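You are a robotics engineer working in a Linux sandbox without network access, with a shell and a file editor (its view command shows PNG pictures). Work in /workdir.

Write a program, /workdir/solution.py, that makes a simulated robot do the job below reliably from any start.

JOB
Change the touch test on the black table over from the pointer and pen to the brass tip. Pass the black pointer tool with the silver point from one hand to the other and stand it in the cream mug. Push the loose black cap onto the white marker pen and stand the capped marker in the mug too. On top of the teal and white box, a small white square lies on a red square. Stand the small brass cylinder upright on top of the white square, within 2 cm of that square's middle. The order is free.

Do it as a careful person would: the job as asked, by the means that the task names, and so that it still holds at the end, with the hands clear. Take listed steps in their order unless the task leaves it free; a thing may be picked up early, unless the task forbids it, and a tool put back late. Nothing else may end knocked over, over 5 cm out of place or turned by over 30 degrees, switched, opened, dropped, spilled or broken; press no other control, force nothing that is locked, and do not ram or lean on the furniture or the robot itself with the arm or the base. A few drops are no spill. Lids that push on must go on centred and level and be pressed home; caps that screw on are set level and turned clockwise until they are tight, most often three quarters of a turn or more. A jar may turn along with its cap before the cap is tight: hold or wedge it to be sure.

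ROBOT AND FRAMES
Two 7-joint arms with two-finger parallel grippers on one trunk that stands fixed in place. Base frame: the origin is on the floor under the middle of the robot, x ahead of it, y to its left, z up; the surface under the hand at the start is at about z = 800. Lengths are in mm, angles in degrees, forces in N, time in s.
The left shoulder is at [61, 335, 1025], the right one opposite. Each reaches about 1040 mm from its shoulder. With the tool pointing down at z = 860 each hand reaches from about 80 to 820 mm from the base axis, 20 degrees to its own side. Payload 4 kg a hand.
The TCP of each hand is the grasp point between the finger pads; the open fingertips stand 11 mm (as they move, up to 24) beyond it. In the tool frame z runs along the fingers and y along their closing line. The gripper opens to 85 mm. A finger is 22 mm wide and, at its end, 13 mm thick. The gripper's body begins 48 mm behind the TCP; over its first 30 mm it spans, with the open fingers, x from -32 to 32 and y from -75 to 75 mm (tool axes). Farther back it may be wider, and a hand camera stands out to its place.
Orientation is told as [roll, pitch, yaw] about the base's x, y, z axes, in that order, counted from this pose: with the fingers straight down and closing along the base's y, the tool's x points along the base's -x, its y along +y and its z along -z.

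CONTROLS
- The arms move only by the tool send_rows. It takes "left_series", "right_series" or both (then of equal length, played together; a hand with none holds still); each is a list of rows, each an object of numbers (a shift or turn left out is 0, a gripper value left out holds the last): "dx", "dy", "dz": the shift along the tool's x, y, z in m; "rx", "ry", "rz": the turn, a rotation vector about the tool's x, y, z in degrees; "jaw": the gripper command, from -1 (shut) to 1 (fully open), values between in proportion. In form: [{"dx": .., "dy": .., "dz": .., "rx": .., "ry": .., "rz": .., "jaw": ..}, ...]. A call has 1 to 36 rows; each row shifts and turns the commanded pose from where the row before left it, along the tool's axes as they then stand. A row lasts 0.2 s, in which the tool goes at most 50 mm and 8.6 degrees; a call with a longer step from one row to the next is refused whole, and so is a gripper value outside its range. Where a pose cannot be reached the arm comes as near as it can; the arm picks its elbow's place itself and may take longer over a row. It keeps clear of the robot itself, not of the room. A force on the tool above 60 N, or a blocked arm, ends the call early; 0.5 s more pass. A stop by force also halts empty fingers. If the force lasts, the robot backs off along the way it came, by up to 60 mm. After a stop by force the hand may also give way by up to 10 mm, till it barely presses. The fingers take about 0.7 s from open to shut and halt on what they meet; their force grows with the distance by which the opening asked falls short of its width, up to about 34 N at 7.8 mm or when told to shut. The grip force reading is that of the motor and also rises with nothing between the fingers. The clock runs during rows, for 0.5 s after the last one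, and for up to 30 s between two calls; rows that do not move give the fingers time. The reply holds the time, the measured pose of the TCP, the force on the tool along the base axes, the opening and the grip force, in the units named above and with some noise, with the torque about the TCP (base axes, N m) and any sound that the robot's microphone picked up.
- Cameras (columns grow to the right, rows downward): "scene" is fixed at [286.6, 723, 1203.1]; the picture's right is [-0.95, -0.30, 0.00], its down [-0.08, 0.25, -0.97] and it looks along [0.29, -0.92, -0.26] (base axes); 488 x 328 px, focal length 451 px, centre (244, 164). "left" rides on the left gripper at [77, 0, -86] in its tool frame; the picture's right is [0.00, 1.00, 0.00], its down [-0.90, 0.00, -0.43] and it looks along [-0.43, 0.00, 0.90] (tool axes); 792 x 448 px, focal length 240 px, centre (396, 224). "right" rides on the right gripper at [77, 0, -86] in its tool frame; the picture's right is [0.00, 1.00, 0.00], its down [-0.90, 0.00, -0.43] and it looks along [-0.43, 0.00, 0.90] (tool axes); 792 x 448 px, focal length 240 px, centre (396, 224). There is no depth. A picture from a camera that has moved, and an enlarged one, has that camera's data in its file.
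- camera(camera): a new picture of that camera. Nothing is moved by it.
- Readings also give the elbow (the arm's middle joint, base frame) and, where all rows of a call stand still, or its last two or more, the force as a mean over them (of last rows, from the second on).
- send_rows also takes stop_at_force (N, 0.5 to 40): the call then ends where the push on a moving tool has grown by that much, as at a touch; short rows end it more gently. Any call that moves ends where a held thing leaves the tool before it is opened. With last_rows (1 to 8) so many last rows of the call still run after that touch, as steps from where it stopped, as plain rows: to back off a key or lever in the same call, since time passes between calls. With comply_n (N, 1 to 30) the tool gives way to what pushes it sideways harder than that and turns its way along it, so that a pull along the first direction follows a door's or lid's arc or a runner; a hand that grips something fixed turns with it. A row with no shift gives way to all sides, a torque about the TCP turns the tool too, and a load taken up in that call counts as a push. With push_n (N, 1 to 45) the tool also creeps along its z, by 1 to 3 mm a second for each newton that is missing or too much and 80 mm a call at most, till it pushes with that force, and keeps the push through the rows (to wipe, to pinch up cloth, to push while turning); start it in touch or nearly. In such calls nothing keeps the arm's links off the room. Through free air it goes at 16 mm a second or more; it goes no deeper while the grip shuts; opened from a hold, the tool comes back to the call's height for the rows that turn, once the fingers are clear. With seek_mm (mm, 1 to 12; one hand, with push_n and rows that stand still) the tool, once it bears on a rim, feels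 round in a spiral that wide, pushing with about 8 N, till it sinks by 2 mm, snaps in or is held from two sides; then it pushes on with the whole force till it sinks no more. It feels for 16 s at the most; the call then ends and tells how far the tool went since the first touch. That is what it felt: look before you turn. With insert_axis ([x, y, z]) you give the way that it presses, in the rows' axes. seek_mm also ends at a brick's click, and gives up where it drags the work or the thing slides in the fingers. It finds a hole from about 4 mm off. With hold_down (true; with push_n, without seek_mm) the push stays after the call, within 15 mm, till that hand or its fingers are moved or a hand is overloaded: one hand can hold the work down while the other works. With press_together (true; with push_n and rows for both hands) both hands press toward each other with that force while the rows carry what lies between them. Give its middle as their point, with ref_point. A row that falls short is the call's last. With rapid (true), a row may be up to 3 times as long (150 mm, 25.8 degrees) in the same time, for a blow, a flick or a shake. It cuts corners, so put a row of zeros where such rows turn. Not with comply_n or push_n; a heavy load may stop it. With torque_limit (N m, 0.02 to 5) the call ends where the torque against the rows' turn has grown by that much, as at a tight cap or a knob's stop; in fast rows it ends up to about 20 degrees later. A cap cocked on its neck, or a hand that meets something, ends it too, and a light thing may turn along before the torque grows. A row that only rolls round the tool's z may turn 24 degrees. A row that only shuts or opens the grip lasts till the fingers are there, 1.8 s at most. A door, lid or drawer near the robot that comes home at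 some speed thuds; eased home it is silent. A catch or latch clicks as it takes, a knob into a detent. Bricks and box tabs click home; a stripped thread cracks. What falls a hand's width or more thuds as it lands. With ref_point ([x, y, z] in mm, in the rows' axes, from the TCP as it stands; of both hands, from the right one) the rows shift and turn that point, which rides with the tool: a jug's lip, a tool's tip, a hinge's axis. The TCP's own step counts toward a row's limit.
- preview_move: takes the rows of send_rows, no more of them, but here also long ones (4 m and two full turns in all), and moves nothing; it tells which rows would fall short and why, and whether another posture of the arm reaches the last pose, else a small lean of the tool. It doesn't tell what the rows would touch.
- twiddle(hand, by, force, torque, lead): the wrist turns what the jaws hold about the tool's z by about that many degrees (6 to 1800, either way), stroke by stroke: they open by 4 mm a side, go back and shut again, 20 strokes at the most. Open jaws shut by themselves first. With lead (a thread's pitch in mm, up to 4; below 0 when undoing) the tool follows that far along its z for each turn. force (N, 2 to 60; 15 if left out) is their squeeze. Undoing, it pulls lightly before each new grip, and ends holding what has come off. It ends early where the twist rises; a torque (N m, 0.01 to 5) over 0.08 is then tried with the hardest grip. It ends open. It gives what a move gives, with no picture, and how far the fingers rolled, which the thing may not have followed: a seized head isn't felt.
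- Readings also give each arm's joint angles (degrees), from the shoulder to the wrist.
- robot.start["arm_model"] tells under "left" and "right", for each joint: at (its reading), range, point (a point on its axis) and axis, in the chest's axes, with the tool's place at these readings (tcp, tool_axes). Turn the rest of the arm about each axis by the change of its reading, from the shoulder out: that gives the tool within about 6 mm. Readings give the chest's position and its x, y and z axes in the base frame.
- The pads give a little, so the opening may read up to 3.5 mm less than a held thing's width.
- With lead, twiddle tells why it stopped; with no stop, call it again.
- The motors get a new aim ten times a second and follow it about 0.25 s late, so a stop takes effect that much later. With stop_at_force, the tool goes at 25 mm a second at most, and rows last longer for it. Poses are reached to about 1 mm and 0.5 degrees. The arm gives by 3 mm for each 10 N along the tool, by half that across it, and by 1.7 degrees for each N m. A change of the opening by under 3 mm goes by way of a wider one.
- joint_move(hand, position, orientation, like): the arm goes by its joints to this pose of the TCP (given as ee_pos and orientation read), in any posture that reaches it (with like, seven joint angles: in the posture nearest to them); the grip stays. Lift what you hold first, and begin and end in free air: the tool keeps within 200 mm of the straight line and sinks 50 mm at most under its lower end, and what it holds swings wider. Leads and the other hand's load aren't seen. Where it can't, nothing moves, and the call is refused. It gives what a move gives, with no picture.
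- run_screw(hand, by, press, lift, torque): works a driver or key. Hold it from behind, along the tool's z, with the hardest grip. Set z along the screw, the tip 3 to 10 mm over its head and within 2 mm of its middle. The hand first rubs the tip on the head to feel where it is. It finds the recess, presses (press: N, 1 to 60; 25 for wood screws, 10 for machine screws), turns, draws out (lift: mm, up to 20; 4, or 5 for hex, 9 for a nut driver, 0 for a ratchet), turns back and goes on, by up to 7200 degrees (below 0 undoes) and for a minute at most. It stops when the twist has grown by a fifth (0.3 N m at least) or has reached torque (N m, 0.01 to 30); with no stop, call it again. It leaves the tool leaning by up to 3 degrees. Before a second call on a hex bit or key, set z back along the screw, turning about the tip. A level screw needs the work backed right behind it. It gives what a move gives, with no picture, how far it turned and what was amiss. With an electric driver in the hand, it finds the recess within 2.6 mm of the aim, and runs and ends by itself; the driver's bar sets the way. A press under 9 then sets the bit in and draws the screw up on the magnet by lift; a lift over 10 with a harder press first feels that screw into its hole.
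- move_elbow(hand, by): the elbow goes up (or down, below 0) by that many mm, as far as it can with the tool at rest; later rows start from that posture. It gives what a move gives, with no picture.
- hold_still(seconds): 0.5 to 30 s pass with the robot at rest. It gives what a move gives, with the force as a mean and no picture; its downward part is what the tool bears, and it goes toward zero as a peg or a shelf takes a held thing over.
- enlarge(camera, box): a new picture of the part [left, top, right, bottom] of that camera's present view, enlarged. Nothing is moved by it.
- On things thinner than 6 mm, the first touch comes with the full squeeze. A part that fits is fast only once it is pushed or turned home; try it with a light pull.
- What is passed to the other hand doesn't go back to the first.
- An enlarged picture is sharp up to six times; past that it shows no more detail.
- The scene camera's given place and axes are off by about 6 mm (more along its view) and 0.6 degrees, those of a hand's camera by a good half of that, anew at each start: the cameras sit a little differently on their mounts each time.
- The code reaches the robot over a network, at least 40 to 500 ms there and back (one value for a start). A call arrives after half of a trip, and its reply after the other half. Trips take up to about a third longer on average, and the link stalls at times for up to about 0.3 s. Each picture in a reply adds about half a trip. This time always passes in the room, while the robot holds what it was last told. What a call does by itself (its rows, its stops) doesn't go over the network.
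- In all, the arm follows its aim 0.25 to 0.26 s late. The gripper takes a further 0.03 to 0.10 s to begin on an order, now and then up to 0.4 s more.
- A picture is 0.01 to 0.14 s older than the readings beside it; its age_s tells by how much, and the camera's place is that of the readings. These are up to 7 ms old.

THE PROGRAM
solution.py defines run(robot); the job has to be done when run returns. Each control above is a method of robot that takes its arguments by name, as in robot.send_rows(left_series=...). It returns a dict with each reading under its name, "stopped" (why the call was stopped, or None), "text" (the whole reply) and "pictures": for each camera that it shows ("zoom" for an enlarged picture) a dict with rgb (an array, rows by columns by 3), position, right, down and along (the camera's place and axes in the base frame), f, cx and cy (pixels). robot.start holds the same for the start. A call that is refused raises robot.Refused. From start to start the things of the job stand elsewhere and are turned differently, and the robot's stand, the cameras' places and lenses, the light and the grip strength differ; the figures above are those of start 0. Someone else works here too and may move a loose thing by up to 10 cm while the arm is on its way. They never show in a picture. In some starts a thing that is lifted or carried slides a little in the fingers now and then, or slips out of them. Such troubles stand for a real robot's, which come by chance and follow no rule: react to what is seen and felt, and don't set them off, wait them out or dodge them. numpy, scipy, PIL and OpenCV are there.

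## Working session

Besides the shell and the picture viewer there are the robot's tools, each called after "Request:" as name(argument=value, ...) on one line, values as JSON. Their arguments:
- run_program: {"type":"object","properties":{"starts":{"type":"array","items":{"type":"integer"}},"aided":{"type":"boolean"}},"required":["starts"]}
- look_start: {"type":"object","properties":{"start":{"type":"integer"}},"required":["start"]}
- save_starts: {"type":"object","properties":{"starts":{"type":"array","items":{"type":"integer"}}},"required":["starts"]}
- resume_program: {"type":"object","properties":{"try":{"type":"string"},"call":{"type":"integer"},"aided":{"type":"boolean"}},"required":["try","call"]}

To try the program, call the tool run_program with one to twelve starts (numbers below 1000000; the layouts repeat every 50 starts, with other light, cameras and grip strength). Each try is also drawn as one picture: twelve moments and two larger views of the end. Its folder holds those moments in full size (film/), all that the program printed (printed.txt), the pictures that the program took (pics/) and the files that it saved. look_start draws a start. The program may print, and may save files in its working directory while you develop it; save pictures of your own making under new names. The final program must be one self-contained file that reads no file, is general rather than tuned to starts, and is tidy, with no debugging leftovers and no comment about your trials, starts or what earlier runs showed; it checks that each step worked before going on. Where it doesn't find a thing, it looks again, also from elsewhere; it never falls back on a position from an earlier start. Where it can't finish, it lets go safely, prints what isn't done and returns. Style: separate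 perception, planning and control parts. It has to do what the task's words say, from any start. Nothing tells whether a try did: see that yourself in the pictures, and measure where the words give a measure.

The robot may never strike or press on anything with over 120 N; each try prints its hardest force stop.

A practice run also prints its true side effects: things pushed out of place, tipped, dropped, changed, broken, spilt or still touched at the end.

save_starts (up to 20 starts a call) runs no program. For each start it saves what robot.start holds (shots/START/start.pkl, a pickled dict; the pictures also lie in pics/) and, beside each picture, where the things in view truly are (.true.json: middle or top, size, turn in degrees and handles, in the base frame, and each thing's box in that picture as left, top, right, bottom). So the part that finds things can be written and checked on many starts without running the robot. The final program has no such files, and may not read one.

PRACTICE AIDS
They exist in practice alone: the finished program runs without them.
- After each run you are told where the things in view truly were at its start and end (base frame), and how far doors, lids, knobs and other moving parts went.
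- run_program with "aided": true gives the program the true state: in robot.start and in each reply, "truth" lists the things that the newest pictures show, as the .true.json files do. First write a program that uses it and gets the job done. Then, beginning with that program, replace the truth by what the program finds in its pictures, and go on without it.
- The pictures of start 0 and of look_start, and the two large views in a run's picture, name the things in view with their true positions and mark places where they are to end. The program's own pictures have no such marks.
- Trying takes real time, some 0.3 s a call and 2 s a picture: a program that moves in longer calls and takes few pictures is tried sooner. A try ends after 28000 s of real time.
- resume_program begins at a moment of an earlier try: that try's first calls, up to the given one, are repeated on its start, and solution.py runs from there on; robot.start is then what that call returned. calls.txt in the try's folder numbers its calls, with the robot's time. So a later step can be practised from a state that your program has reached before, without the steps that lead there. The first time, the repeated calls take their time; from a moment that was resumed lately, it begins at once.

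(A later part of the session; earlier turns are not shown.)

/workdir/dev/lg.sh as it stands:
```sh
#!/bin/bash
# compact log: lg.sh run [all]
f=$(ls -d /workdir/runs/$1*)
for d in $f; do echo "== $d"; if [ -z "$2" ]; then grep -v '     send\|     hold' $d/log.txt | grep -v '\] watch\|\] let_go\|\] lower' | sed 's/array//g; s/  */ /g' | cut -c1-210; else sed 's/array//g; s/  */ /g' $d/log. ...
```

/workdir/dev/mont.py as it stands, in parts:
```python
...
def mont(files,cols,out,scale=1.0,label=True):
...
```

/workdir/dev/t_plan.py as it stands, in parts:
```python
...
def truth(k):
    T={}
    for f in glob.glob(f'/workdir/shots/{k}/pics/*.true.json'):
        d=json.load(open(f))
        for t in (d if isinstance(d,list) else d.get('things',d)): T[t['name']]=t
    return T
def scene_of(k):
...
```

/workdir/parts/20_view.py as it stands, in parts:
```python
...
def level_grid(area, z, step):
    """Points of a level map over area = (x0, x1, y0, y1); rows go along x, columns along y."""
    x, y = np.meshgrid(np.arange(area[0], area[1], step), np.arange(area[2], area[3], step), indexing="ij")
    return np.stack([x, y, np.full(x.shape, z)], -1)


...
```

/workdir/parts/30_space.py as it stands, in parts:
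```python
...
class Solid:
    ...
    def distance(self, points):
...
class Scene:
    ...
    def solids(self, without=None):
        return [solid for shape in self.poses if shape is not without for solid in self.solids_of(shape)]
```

Request:
run_program(starts=[1,8,12,24], aided=true)

```text
start 1: the program ran to its end; ended at 287 s after 186 calls; force stops 0; side effects: none; picture: runs/012_start1/film.png
truly, at the start (base frame, mm): black pointer tool middle [943.0, 80.0, 811.0], turned 108.0 degrees; mug middle [581.0, -302.0, 847.0], turned -143.0 degrees; white marker pen middle [622.0, -86.0, 808.0], turned -2.0 degrees; brass test cylinder middle [780.0, -66.0, 820.0], turned -16.0 degrees; white square middle [690.0, 240.0, 894.0], turned 0.0 degrees; black marker cap middle [499.0, -130.0, 821.0], turned 0.0 degrees; red test square middle [690.0, 240.0, 886.0], turned 0.0 degrees; teal and white box middle [703.0, 267.0, 840.0], turned -1.0 degrees; lamp head middle [698.0, 335.0, 1375.0], turned to 0.0 degrees (shut -25.0, open 25.0)
truly, at the end (base frame, mm): black pointer tool middle [612.0, -295.0, 865.0], turned 125.0 degrees; mug middle [581.0, -302.0, 847.0], turned -143.0 degrees; white marker pen middle [584.0, -275.0, 871.0], turned 35.0 degrees; brass test cylinder middle [690.0, 241.0, 917.0], turned -7.0 degrees; white square middle [690.0, 240.0, 894.0], turned 0.0 degrees; black marker cap middle [576.0, -262.0, 926.0], turned 16.0 degrees; red test square middle [690.0, 240.0, 886.0], turned 0.0 degrees; teal and white box middle [703.0, 267.0, 840.0], turned -1.0 degrees; lamp swivel foot middle [708.0, 478.0, 890.0], turned to 0.0 degrees (shut -60.0, open 60.0); lower lamp arm middle [648.0, 563.0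, 1084.0], turned to 0.0 degrees (shut -20.0, open 20.0); camera lead middle [878.0, 239.0, 1028.0]
truly, parts that move: lamp head turns from -25 (shut) to 25 (open) degrees: 0 at the start, 0 to 0 on the way, 0 at the end; lamp swivel foot turns from -60 (shut) to 60 (open) degrees: 0 at the start, 0 to 0 on the way, 0 at the end; lower lamp arm turns from -20 (shut) to 20 (open) degrees: 0 at the start, 0 to 0 on the way, 0 at the end; upper lamp arm turns from -25 (shut) to 25 (open) degrees: 0 at the start, 0 to 0 on the way, 0 at the end
Done.
placed 3 calls 186 cpu 46

start 8: the program ran to its end; ended at 262 s after 193 calls; force stops 0; side effects: none; picture: runs/012_start8/film.png
truly, at the start (base frame, mm): black pointer tool middle [902.0, -41.0, 811.0], turned 85.0 degrees; mug middle [760.0, -180.0, 847.0], turned -90.0 degrees; white marker pen middle [572.0, -136.0, 808.0], turned -2.0 degrees; brass test cylinder middle [707.0, 1.0, 820.0], turned -82.0 degrees; white square middle [640.0, 190.0, 894.0], turned 0.0 degrees; black marker cap middle [449.0, -180.0, 821.0], turned 0.0 degrees; lamp head middle [648.0, 285.0, 1375.0], turned to 0.0 degrees (shut -25.0, open 25.0); red test square middle [640.0, 190.0, 886.0], turned 0.0 degrees
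truly, at the end (base frame, mm): black pointer tool middle [749.0, -150.0, 865.0], turned -44.0 degrees; mug middle [760.0, -180.0, 847.0], turned -90.0 degrees; white marker pen middle [760.0, -176.0, 871.0], turned 40.0 degrees; brass test cylinder middle [639.0, 196.0, 917.0], turned -83.0 degrees; white square middle [640.0, 190.0, 894.0], turned 0.0 degrees; red test square middle [640.0, 190.0, 886.0], turned 0.0 degrees; teal and white box middle [653.0, 217.0, 840.0], turned -1.0 degrees; lamp swivel foot middle [658.0, 428.0, 890.0], turned to 0.0 degrees (shut -60.0, open 60.0); lower lamp arm middle [598.0, 513.0, 1084.0], turned to 0.0 degrees (shut -20.0, open 20.0); black marker cap middle [758.0, -177.0, 928.0], turned 17.0 degrees; upper lamp arm middle [593.0, 519.0, 1245.0], turned to 0.0 degrees (shut -25.0, open 25.0); camera lead middle [828.0, 189.0, 1028.0]
truly, parts that move: lamp head turns from -25 (shut) to 25 (open) degrees: 0 at the start, 0 to 0 on the way, 0 at the end; lamp swivel foot turns from -60 (shut) to 60 (open) degrees: 0 at the start, 0 to 0 on the way, 0 at the end; lower lamp arm turns from -20 (shut) to 20 (open) degrees: 0 at the start, 0 to 0 on the way, 0 at the end; upper lamp arm turns from -25 (shut) to 25 (open) degrees: 0 at the start, 0 to 0 on the way, 0 at the end
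Done.
placed 3 calls 193 cpu 46

start 12: the program ran to its end; ended at 382 s after 244 calls; force stops 0; side effects: brass pin tipped; picture: runs/012_start12/film.png
truly, at the start (base frame, mm): black pointer tool middle [653.0, 52.0, 811.0], turned 168.0 degrees; mug middle [725.0, -102.0, 847.0], turned 45.0 degrees; white marker pen middle [622.0, -86.0, 808.0], turned -2.0 degrees; brass test cylinder middle [483.0, 51.0, 820.0], turned -39.0 degrees; white square middle [690.0, 240.0, 894.0], turned 0.0 degrees; red test square middle [690.0, 240.0, 886.0], turned 0.0 degrees; black marker cap middle [499.0, -130.0, 821.0], turned 0.0 degrees; lamp head middle [698.0, 335.0, 1375.0], turned to 0.0 degrees (shut -25.0, open 25.0); teal and white box middle [703.0, 267.0, 840.0], turned -1.0 degrees
truly, at the end (base frame, mm): black pointer tool middle [708.0, -117.0, 858.0], turned 149.0 degrees; mug middle [725.0, -102.0, 847.0], turned 45.0 degrees; white marker pen middle [724.0, -99.0, 871.0], turned -157.0 degrees; brass test cylinder middle [688.0, 237.0, 917.0], turned 59.0 degrees; white square middle [690.0, 240.0, 894.0], turned 0.0 degrees; red test square middle [690.0, 240.0, 886.0], turned 0.0 degrees; teal and white box middle [703.0, 267.0, 840.0], turned -1.0 degrees; lamp swivel foot middle [708.0, 478.0, 890.0], turned to 0.0 degrees (shut -60.0, open 60.0); black marker cap middle [723.0, -99.0, 928.0], turned -4.0 degrees; lower lamp arm middle [648.0, 563.0, 1084.0], turned to 0.0 degrees (shut -20.0, open 20.0); camera lead middle [878.0, 239.0, 1028.0]; upper lamp arm middle [643.0, 569.0, 1245.0], turned to 0.0 degrees (shut -25.0, open 25.0)
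truly, parts that move: lamp head turns from -25 (shut) to 25 (open) degrees: 0 at the start, 0 to 0 on the way, 0 at the end; lamp swivel foot turns from -60 (shut) to 60 (open) degrees: 0 at the start, 0 to 0 on the way, 0 at the end; lower lamp arm turns from -20 (shut) to 20 (open) degrees: 0 at the start, 0 to 0 on the way, 0 at the end; upper lamp arm turns from -25 (shut) to 25 (open) degrees: 0 at the start, 0 to 0 on the way, 0 at the end
Trouble: the right hand did not get through: stopped in row 9 (right hand): the held thing left the tool; the commanded pose is now the measured one
Trouble: the right hand did not get through: stopped in row 12 (right hand): the held thing left the tool; the commanded pose is now the measured one
Trouble: the brass cylinder slipped out of the fingers
Done.
placed 3 calls 244 cpu 66

start 24: the program ran to its end; ended at 317 s after 185 calls; force stops 0; side effects: none; picture: runs/012_start24/film.png
truly, at the start (base frame, mm): black pointer tool middle [909.0, -28.0, 811.0], turned 89.0 degrees; mug middle [712.0, -180.0, 847.0], turned -119.0 degrees; white marker pen middle [572.0, -136.0, 808.0], turned -2.0 degrees; brass test cylinder middle [683.0, -40.0, 820.0], turned -154.0 degrees; white square middle [640.0, 190.0, 894.0], turned 0.0 degrees; black marker cap middle [449.0, -180.0, 821.0], turned 0.0 degrees; lamp head middle [648.0, 285.0, 1375.0], turned to 0.0 degrees (shut -25.0, open 25.0); red test square middle [640.0, 190.0, 886.0], turned 0.0 degrees; teal and white box middle [653.0, 217.0, 840.0], turned -1.0 degrees
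truly, at the end (base frame, mm): black pointer tool middle [708.0, -154.0, 865.0], turned -49.0 degrees; mug middle [712.0, -180.0, 847.0], turned -119.0 degrees; white marker pen middle [734.0, -158.0, 871.0], turned 47.0 degrees; brass test cylinder middle [647.0, 201.0, 917.0], turned -139.0 degrees; white square middle [640.0, 190.0, 894.0], turned 0.0 degrees; red test square middle [640.0, 190.0, 886.0], turned 0.0 degrees; teal and white box middle [653.0, 217.0, 840.0], turned -1.0 degrees; lamp swivel foot middle [658.0, 428.0, 890.0], turned to 0.0 degrees (shut -60.0, open 60.0); lower lamp arm middle [598.0, 513.0, 1084.0], turned to 0.0 degrees (shut -20.0, open 20.0); black marker cap middle [733.0, -159.0, 928.0], turned 27.0 degrees; upper lamp arm middle [593.0, 519.0, 1245.0], turned to 0.0 degrees (shut -25.0, open 25.0); camera lead middle [828.0, 189.0, 1028.0]
truly, parts that move: lamp head turns from -25 (shut) to 25 (open) degrees: 0 at the start, 0 to 0 on the way, 0 at the end; lamp swivel foot turns from -60 (shut) to 60 (open) degrees: 0 at the start, 0 to 0 on the way, 0 at the end; lower lamp arm turns from -20 (shut) to 20 (open) degrees: 0 at the start, 0 to 0 on the way, 0 at the end; upper lamp arm turns from -25 (shut) to 25 (open) degrees: 0 at the start, 0 to 0 on the way, 0 at the end
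Done.
placed 3 calls 185 cpu 48
```

```bash
cd /workdir; dev/lg.sh 012_start12 | sed -n '/set_brass/,$p' | cut -c1-200; dev/lg.sh 012_start24 | sed -n '/set_brass/,$p' | cut -c1-200;  dev/lg.sh 012_start8 | sed -n '/set_brass/,$p' | cut -c1-200
```

```text
[193 304s c59] set_brass 
[193 304s c59] pick brass cylinder
[195 310s c60] plan 0.4 l[478. 52. 835.] tilt 30 az -15 tw -15 51.0 o[ 7.5 -0. -1.3] ax-30.0
[199 313s c60] recognise brass cylinder True 0.75 (([484.2, 50.2, 820. ]), 0, -1) ([483.0, 51.0, 820.0], -39.0, 0)
[205 323s c60] recognise brass cylinder True 0.59 (([484.1, 50. , 821.1]), -45, -1) ([483.0, 50.0, 820.0], -40.0, 0)
[207 327s c61] TROUBLE in pick the brass cylinder slipped out of the fingers
[207 327s c61] set_brass 
[210 330s c61] recognise brass cylinder True 0.45 (([499.9, 74.9, 812.5]), 39, 0) ([499.0, 76.0, 813.0], -51.0, 90)
[210 330s c61] pick brass cylinder
[210 330s c62] plan 1.4 l[486. 64. 828.] tilt 40 az 39 tw -141 51.0 o[11.5 0. 10. ] ax-50.0
[214 337s c63] recognise brass cylinder True 0.44 (([500.3, 74.9, 812.5]), 38, 0) ([499.0, 76.0, 813.0], -51.0, 90)
[219 346s c63] recognise brass cylinder True 0.36 (([495.5, 68.9, 813.7]), 42, 0) ([500.0, 75.0, 812.0], -51.0, 90)
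[220 348s c63] bring_over left white square
[220 348s c63] plan 2.6 l[677. 243. 928.] tilt 50 az -20 tw -20 41.0 
[228 359s c65] held brass cylinder left 2 0.46 o[16.9 0. 5.4] ax-50.0 -> o[10.4 -1.1 14.4] ax-47.5 | mid [697. 238.1 944.1] tilt 176.3 ([696.0, 236.0, 944.0], 61.0, 176)
[230 359s c65] recognise white square True 0.41 (([690.5, 239.2, 897. ]), 0, 1) ([690.0, 240.0, 894.0], 0.0, 0)
[230 359s c65] plan 0.8 l[674. 244. 939.] tilt 48 az -22 tw -19 41.0 
[236 372s c65] check_square 
[242 379s c66] recognise brass cylinder True 0.56 (([687.5, 236.8, 917. ]), 0, -1) ([688.0, 237.0, 917.0], 59.0, 180)
[244 382s c66] END ['capped marker', 'pointer', 'brass cylinder']
[151 265s c44] set_brass 
[151 265s c44] pick brass cylinder
[151 265s c44] plan 0.2 r[676. -41. 834.] tilt 40 az 15 tw 15 51.0 o[9.6 0. 0.2] ax-40.0
[155 271s c45] recognise brass cylinder True 0.62 (([683.2, -39.8, 820. ]), 0, -1) ([683.0, -40.0, 820.0], -154.0, 0)
[159 279s c45] recognise brass cylinder True 0.65 (([683.1, -38.5, 820.3]), 6, -1) ([683.0, -40.0, 820.0], -154.0, 0)
[160 282s c45] bring_over right white square
[160 282s c45] plan 1.9 r[632. 188. 931.] tilt 40 az 25 tw 25 41.0 
[168 289s c47] held brass cylinder right 2 0.43 o[10. 0. 0.5] ax-40.0 -> o[11.8 -1.8 -1. ] ax-43.3 | mid [638. 192.7 953.9] tilt 175.9 ([638.0, 192.0, 952.0], -144.0, 0)
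[170 289s c47] recognise white square True 0.19 (([645.5, 201. , 897. ]), 0, 1) ([640.0, 190.0, 894.0], 0.0, 0)
[170 289s c47] plan 1.7 r[639. 196. 928.] tilt 43 az 28 tw 24 41.0 
[177 305s c47] check_square 
[183 313s c48] recognise brass cylinder True 0.51 (([646.5, 201.5, 917. ]), 0, -1) ([647.0, 201.0, 917.0], -139.0, 1)
[185 317s c49] END ['capped marker', 'pointer', 'brass cylinder']
[160 220s c42] set_brass 
[160 220s c42] pick brass cylinder
[160 220s c43] plan 0.3 r[702. -5. 834.] tilt 40 az 60 tw 60 51.0 o[9.6 0. 0.2] ax-40.0
[164 226s c44] recognise brass cylinder True 0.6 (([706.8, 1.8, 820. ]), 0, -1) ([707.0, 1.0, 820.0], -82.0, 0)
[169 234s c44] recognise brass cylinder True 0.73 (([707. , 1.9, 819.7]), 46, -1) ([707.0, 1.0, 820.0], -82.0, 0)
[170 236s c44] bring_over right white square
[170 236s c44] plan 1.8 r[635. 184. 931.] tilt 40 az 60 tw 60 41.0 
[178 244s c45] held brass cylinder right 2 0.47 o[9.7 0. 0.2] ax-40.0 -> o[11.3 0.8 -0.4] ax-42.5 | mid [639. 188.2 952.2] tilt 176.8 ([639.0, 188.0, 951.0], -82.0, 0)
[180 244s c45] recognise white square True 0.27 (([639. , 196.5, 897. ]), 0, 1) ([640.0, 190.0, 894.0], 0.0, 0)
[180 244s c45] plan 1.6 r[635. 190. 929.] tilt 43 az 57 tw 61 41.0 
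[185 252s c46] check_square 
[191 258s c47] recognise brass cylinder True 0.57 (([637.8, 197.5, 917. ]), 0, -1) ([639.0, 196.0, 917.0], -83.0, 0)
[193 262s c47] END ['capped marker', 'pointer', 'brass cylinder']
```

View /workdir/runs/012_start12/film.png

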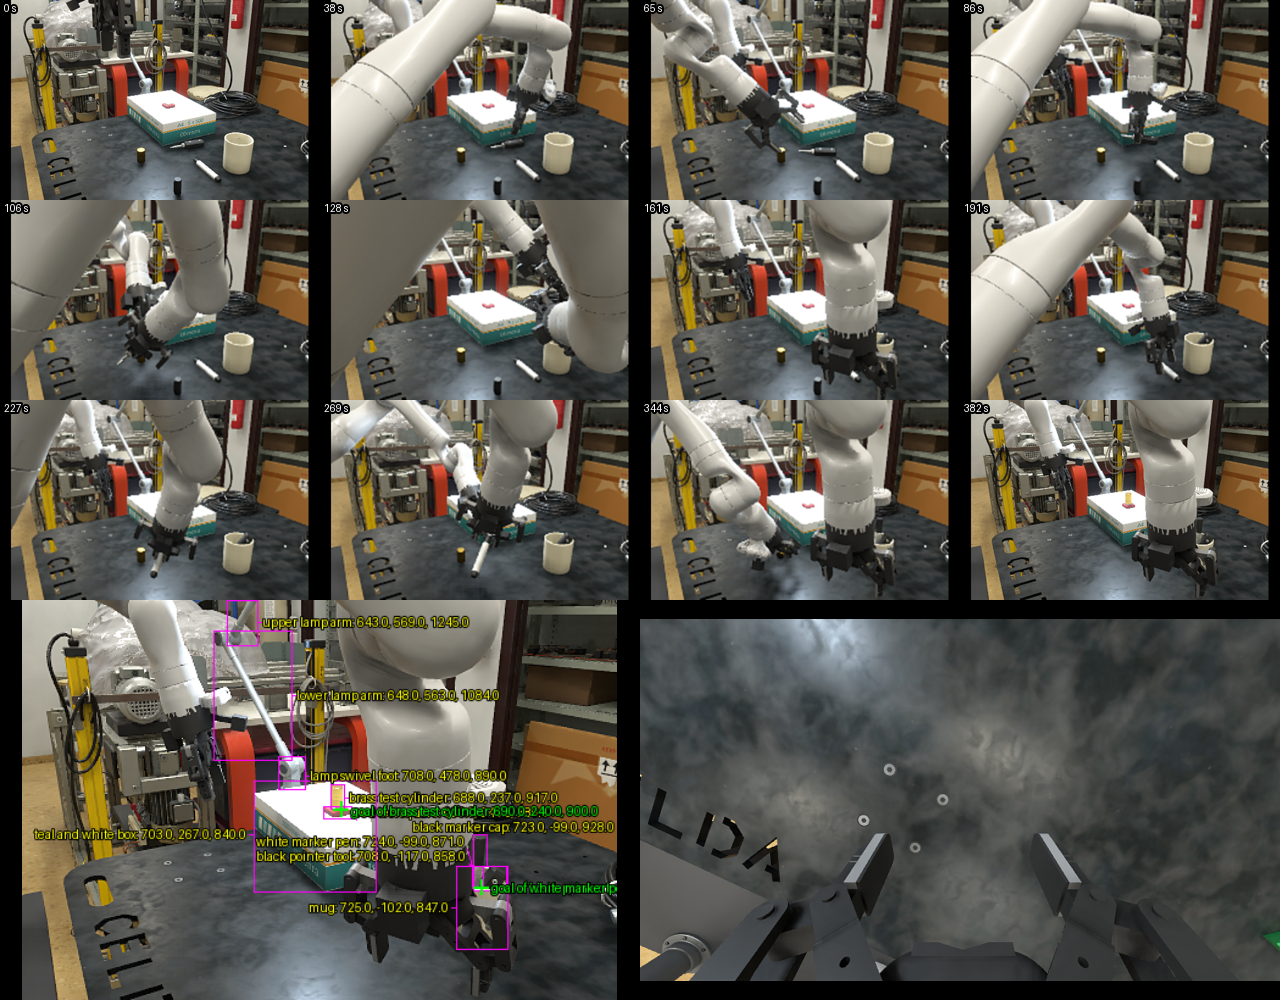

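```bash
cd /workdir; ls runs/012_start12/pics | grep png | tail -22 | tr '\n' ' '; echo;  ls runs/012_start24/pics | grep png | tail -9 | tr '\n' ' '; echo; ls runs/012_start8/pics | grep png | tail -9 | tr '\n' ' '; cat dev/mont.py
```

```text
205_zoom.png 206_zoom.png 211_right.png 218_right.png 219_zoom.png 222_right.png 223_zoom.png 229_left.png 230_zoom.png 236_left.png 242_left.png 245_left.png 246_zoom.png 252_left.png 258_left.png 259_right.png 260_zoom.png 261_zoom.png 262_zoom.png 263_zoom.png 275_left.png 276_zoom.png 
188_right.png 195_left.png 196_right.png 197_zoom.png 198_zoom.png 199_zoom.png 200_zoom.png 214_left.png 215_zoom.png 
198_right.png 204_left.png 205_right.png 206_zoom.png 207_zoom.png 208_zoom.png 209_zoom.png 221_left.png 222_zoom.png import sys,cv2,numpy as np
def mont(files,cols,out,scale=1.0,label=True):
    ims=[cv2.imread(f) if isinstance(f,str) else f for f in files]
    h=max(i.shape[0] for i in ims);w=max(i.shape[1] for i in ims)
    rows=(len(ims)+cols-1)//cols
    M=np.zeros((rows*h,cols*w,3),np.uint8)
    for k,i in enumerate(ims):
        r,c=divmod(k,cols);M[r*h:r*h+i.shape[0],c*w:c*w+i.shape[1]]=i
        if label and isinstance(files[k],str): cv2.putText(M,files[k][-28:],(c*w+3,r*h+14),0,0.45,(0,255,255),1)
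    if scale!=1: M=cv2.resize(M,None,fx=scale,fy=scale,interpolation=cv2.INTER_AREA if scale<1 else cv2.INTER_CUBIC)
    cv2.imwrite(out,M)
if __name__=='__main__':
    mont(sys.argv[4:],int(sys.argv[2]),sys.argv[1],float(sys.argv[3]))
```

```bash
cd /workdir/runs; python3 ../dev/mont.py ../dev/m1.png 3 0.66 012_start12/pics/{230,276,246}_zoom.png 012_start24/pics/{199,200,215}_zoom.png 012_start8/pics/{208,209,222}_zoom.png
```

```text
(no output)
```

View /workdir/dev/m1.png

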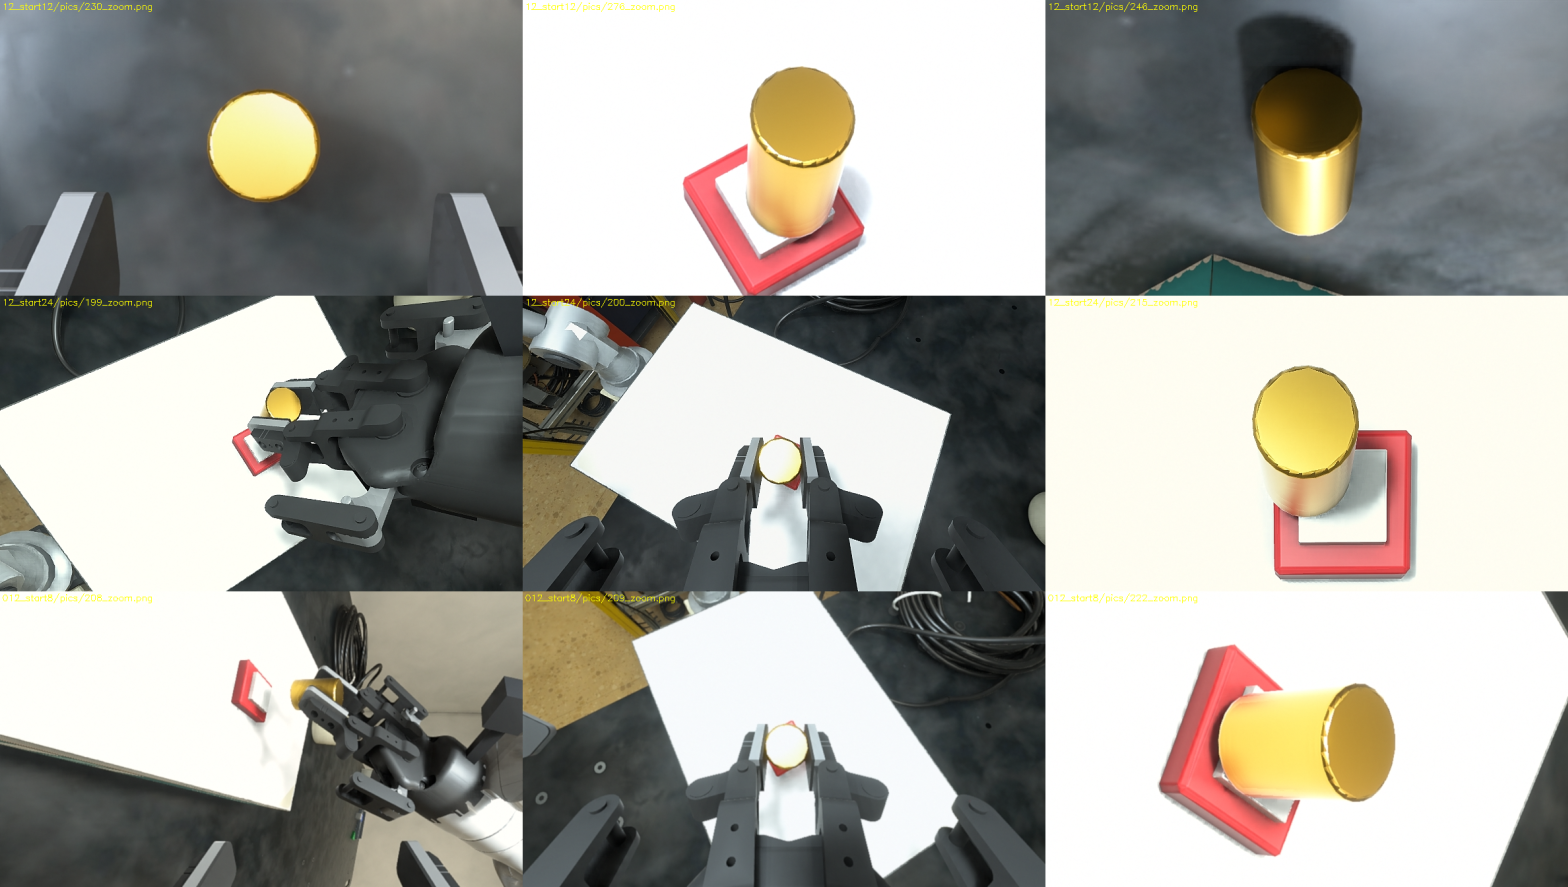

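```bash
cd /workdir/dev; cat > v_lay.py <<'E'
from t_plan import *
ims=[]
for k in map(int,sys.argv[1:]):
    s=scene_of(k);pts=level_grid((300,1100,-450,400),830,2.)
    im=np.full(pts.shape[:2]+(3,),255,np.uint8)
    for z,c in ((1000,225),(930,200),(870,150),(812,60)):
        p=pts.copy();p[...,2]=z
        im[np.min([so.distance(p) for so in s.solids()],0)<0]=c
    im=np.ascontiguousarray(im[::-1,::-1]);cv2.putText(im,str(k),(5,20),0,.7,(0,0,255),2);ims.append(im)
mont(ims,4,'/workdir/dev/m1.png',1)
E
python3 v_lay.py 2 1 12 18 17 21 0 19; python3 - <<'E'
import sys;sys.argv=['x']
exec(open('t_plan.py').read().split("if __name__")[0])
T=truth(2)
for k in ('black pointer tool','mug','brass test cylinder','white marker pen'):print(k,T[k]['centre'],T[k]['yaw'])
E
```

```text
black pointer tool [850.0, -12.0, 811.0] 68.0
mug [722.0, -83.0, 847.0] -174.0
brass test cylinder [497.0, 126.0, 820.0] 133.0
white marker pen [572.0, -136.0, 808.0] -2.0
```

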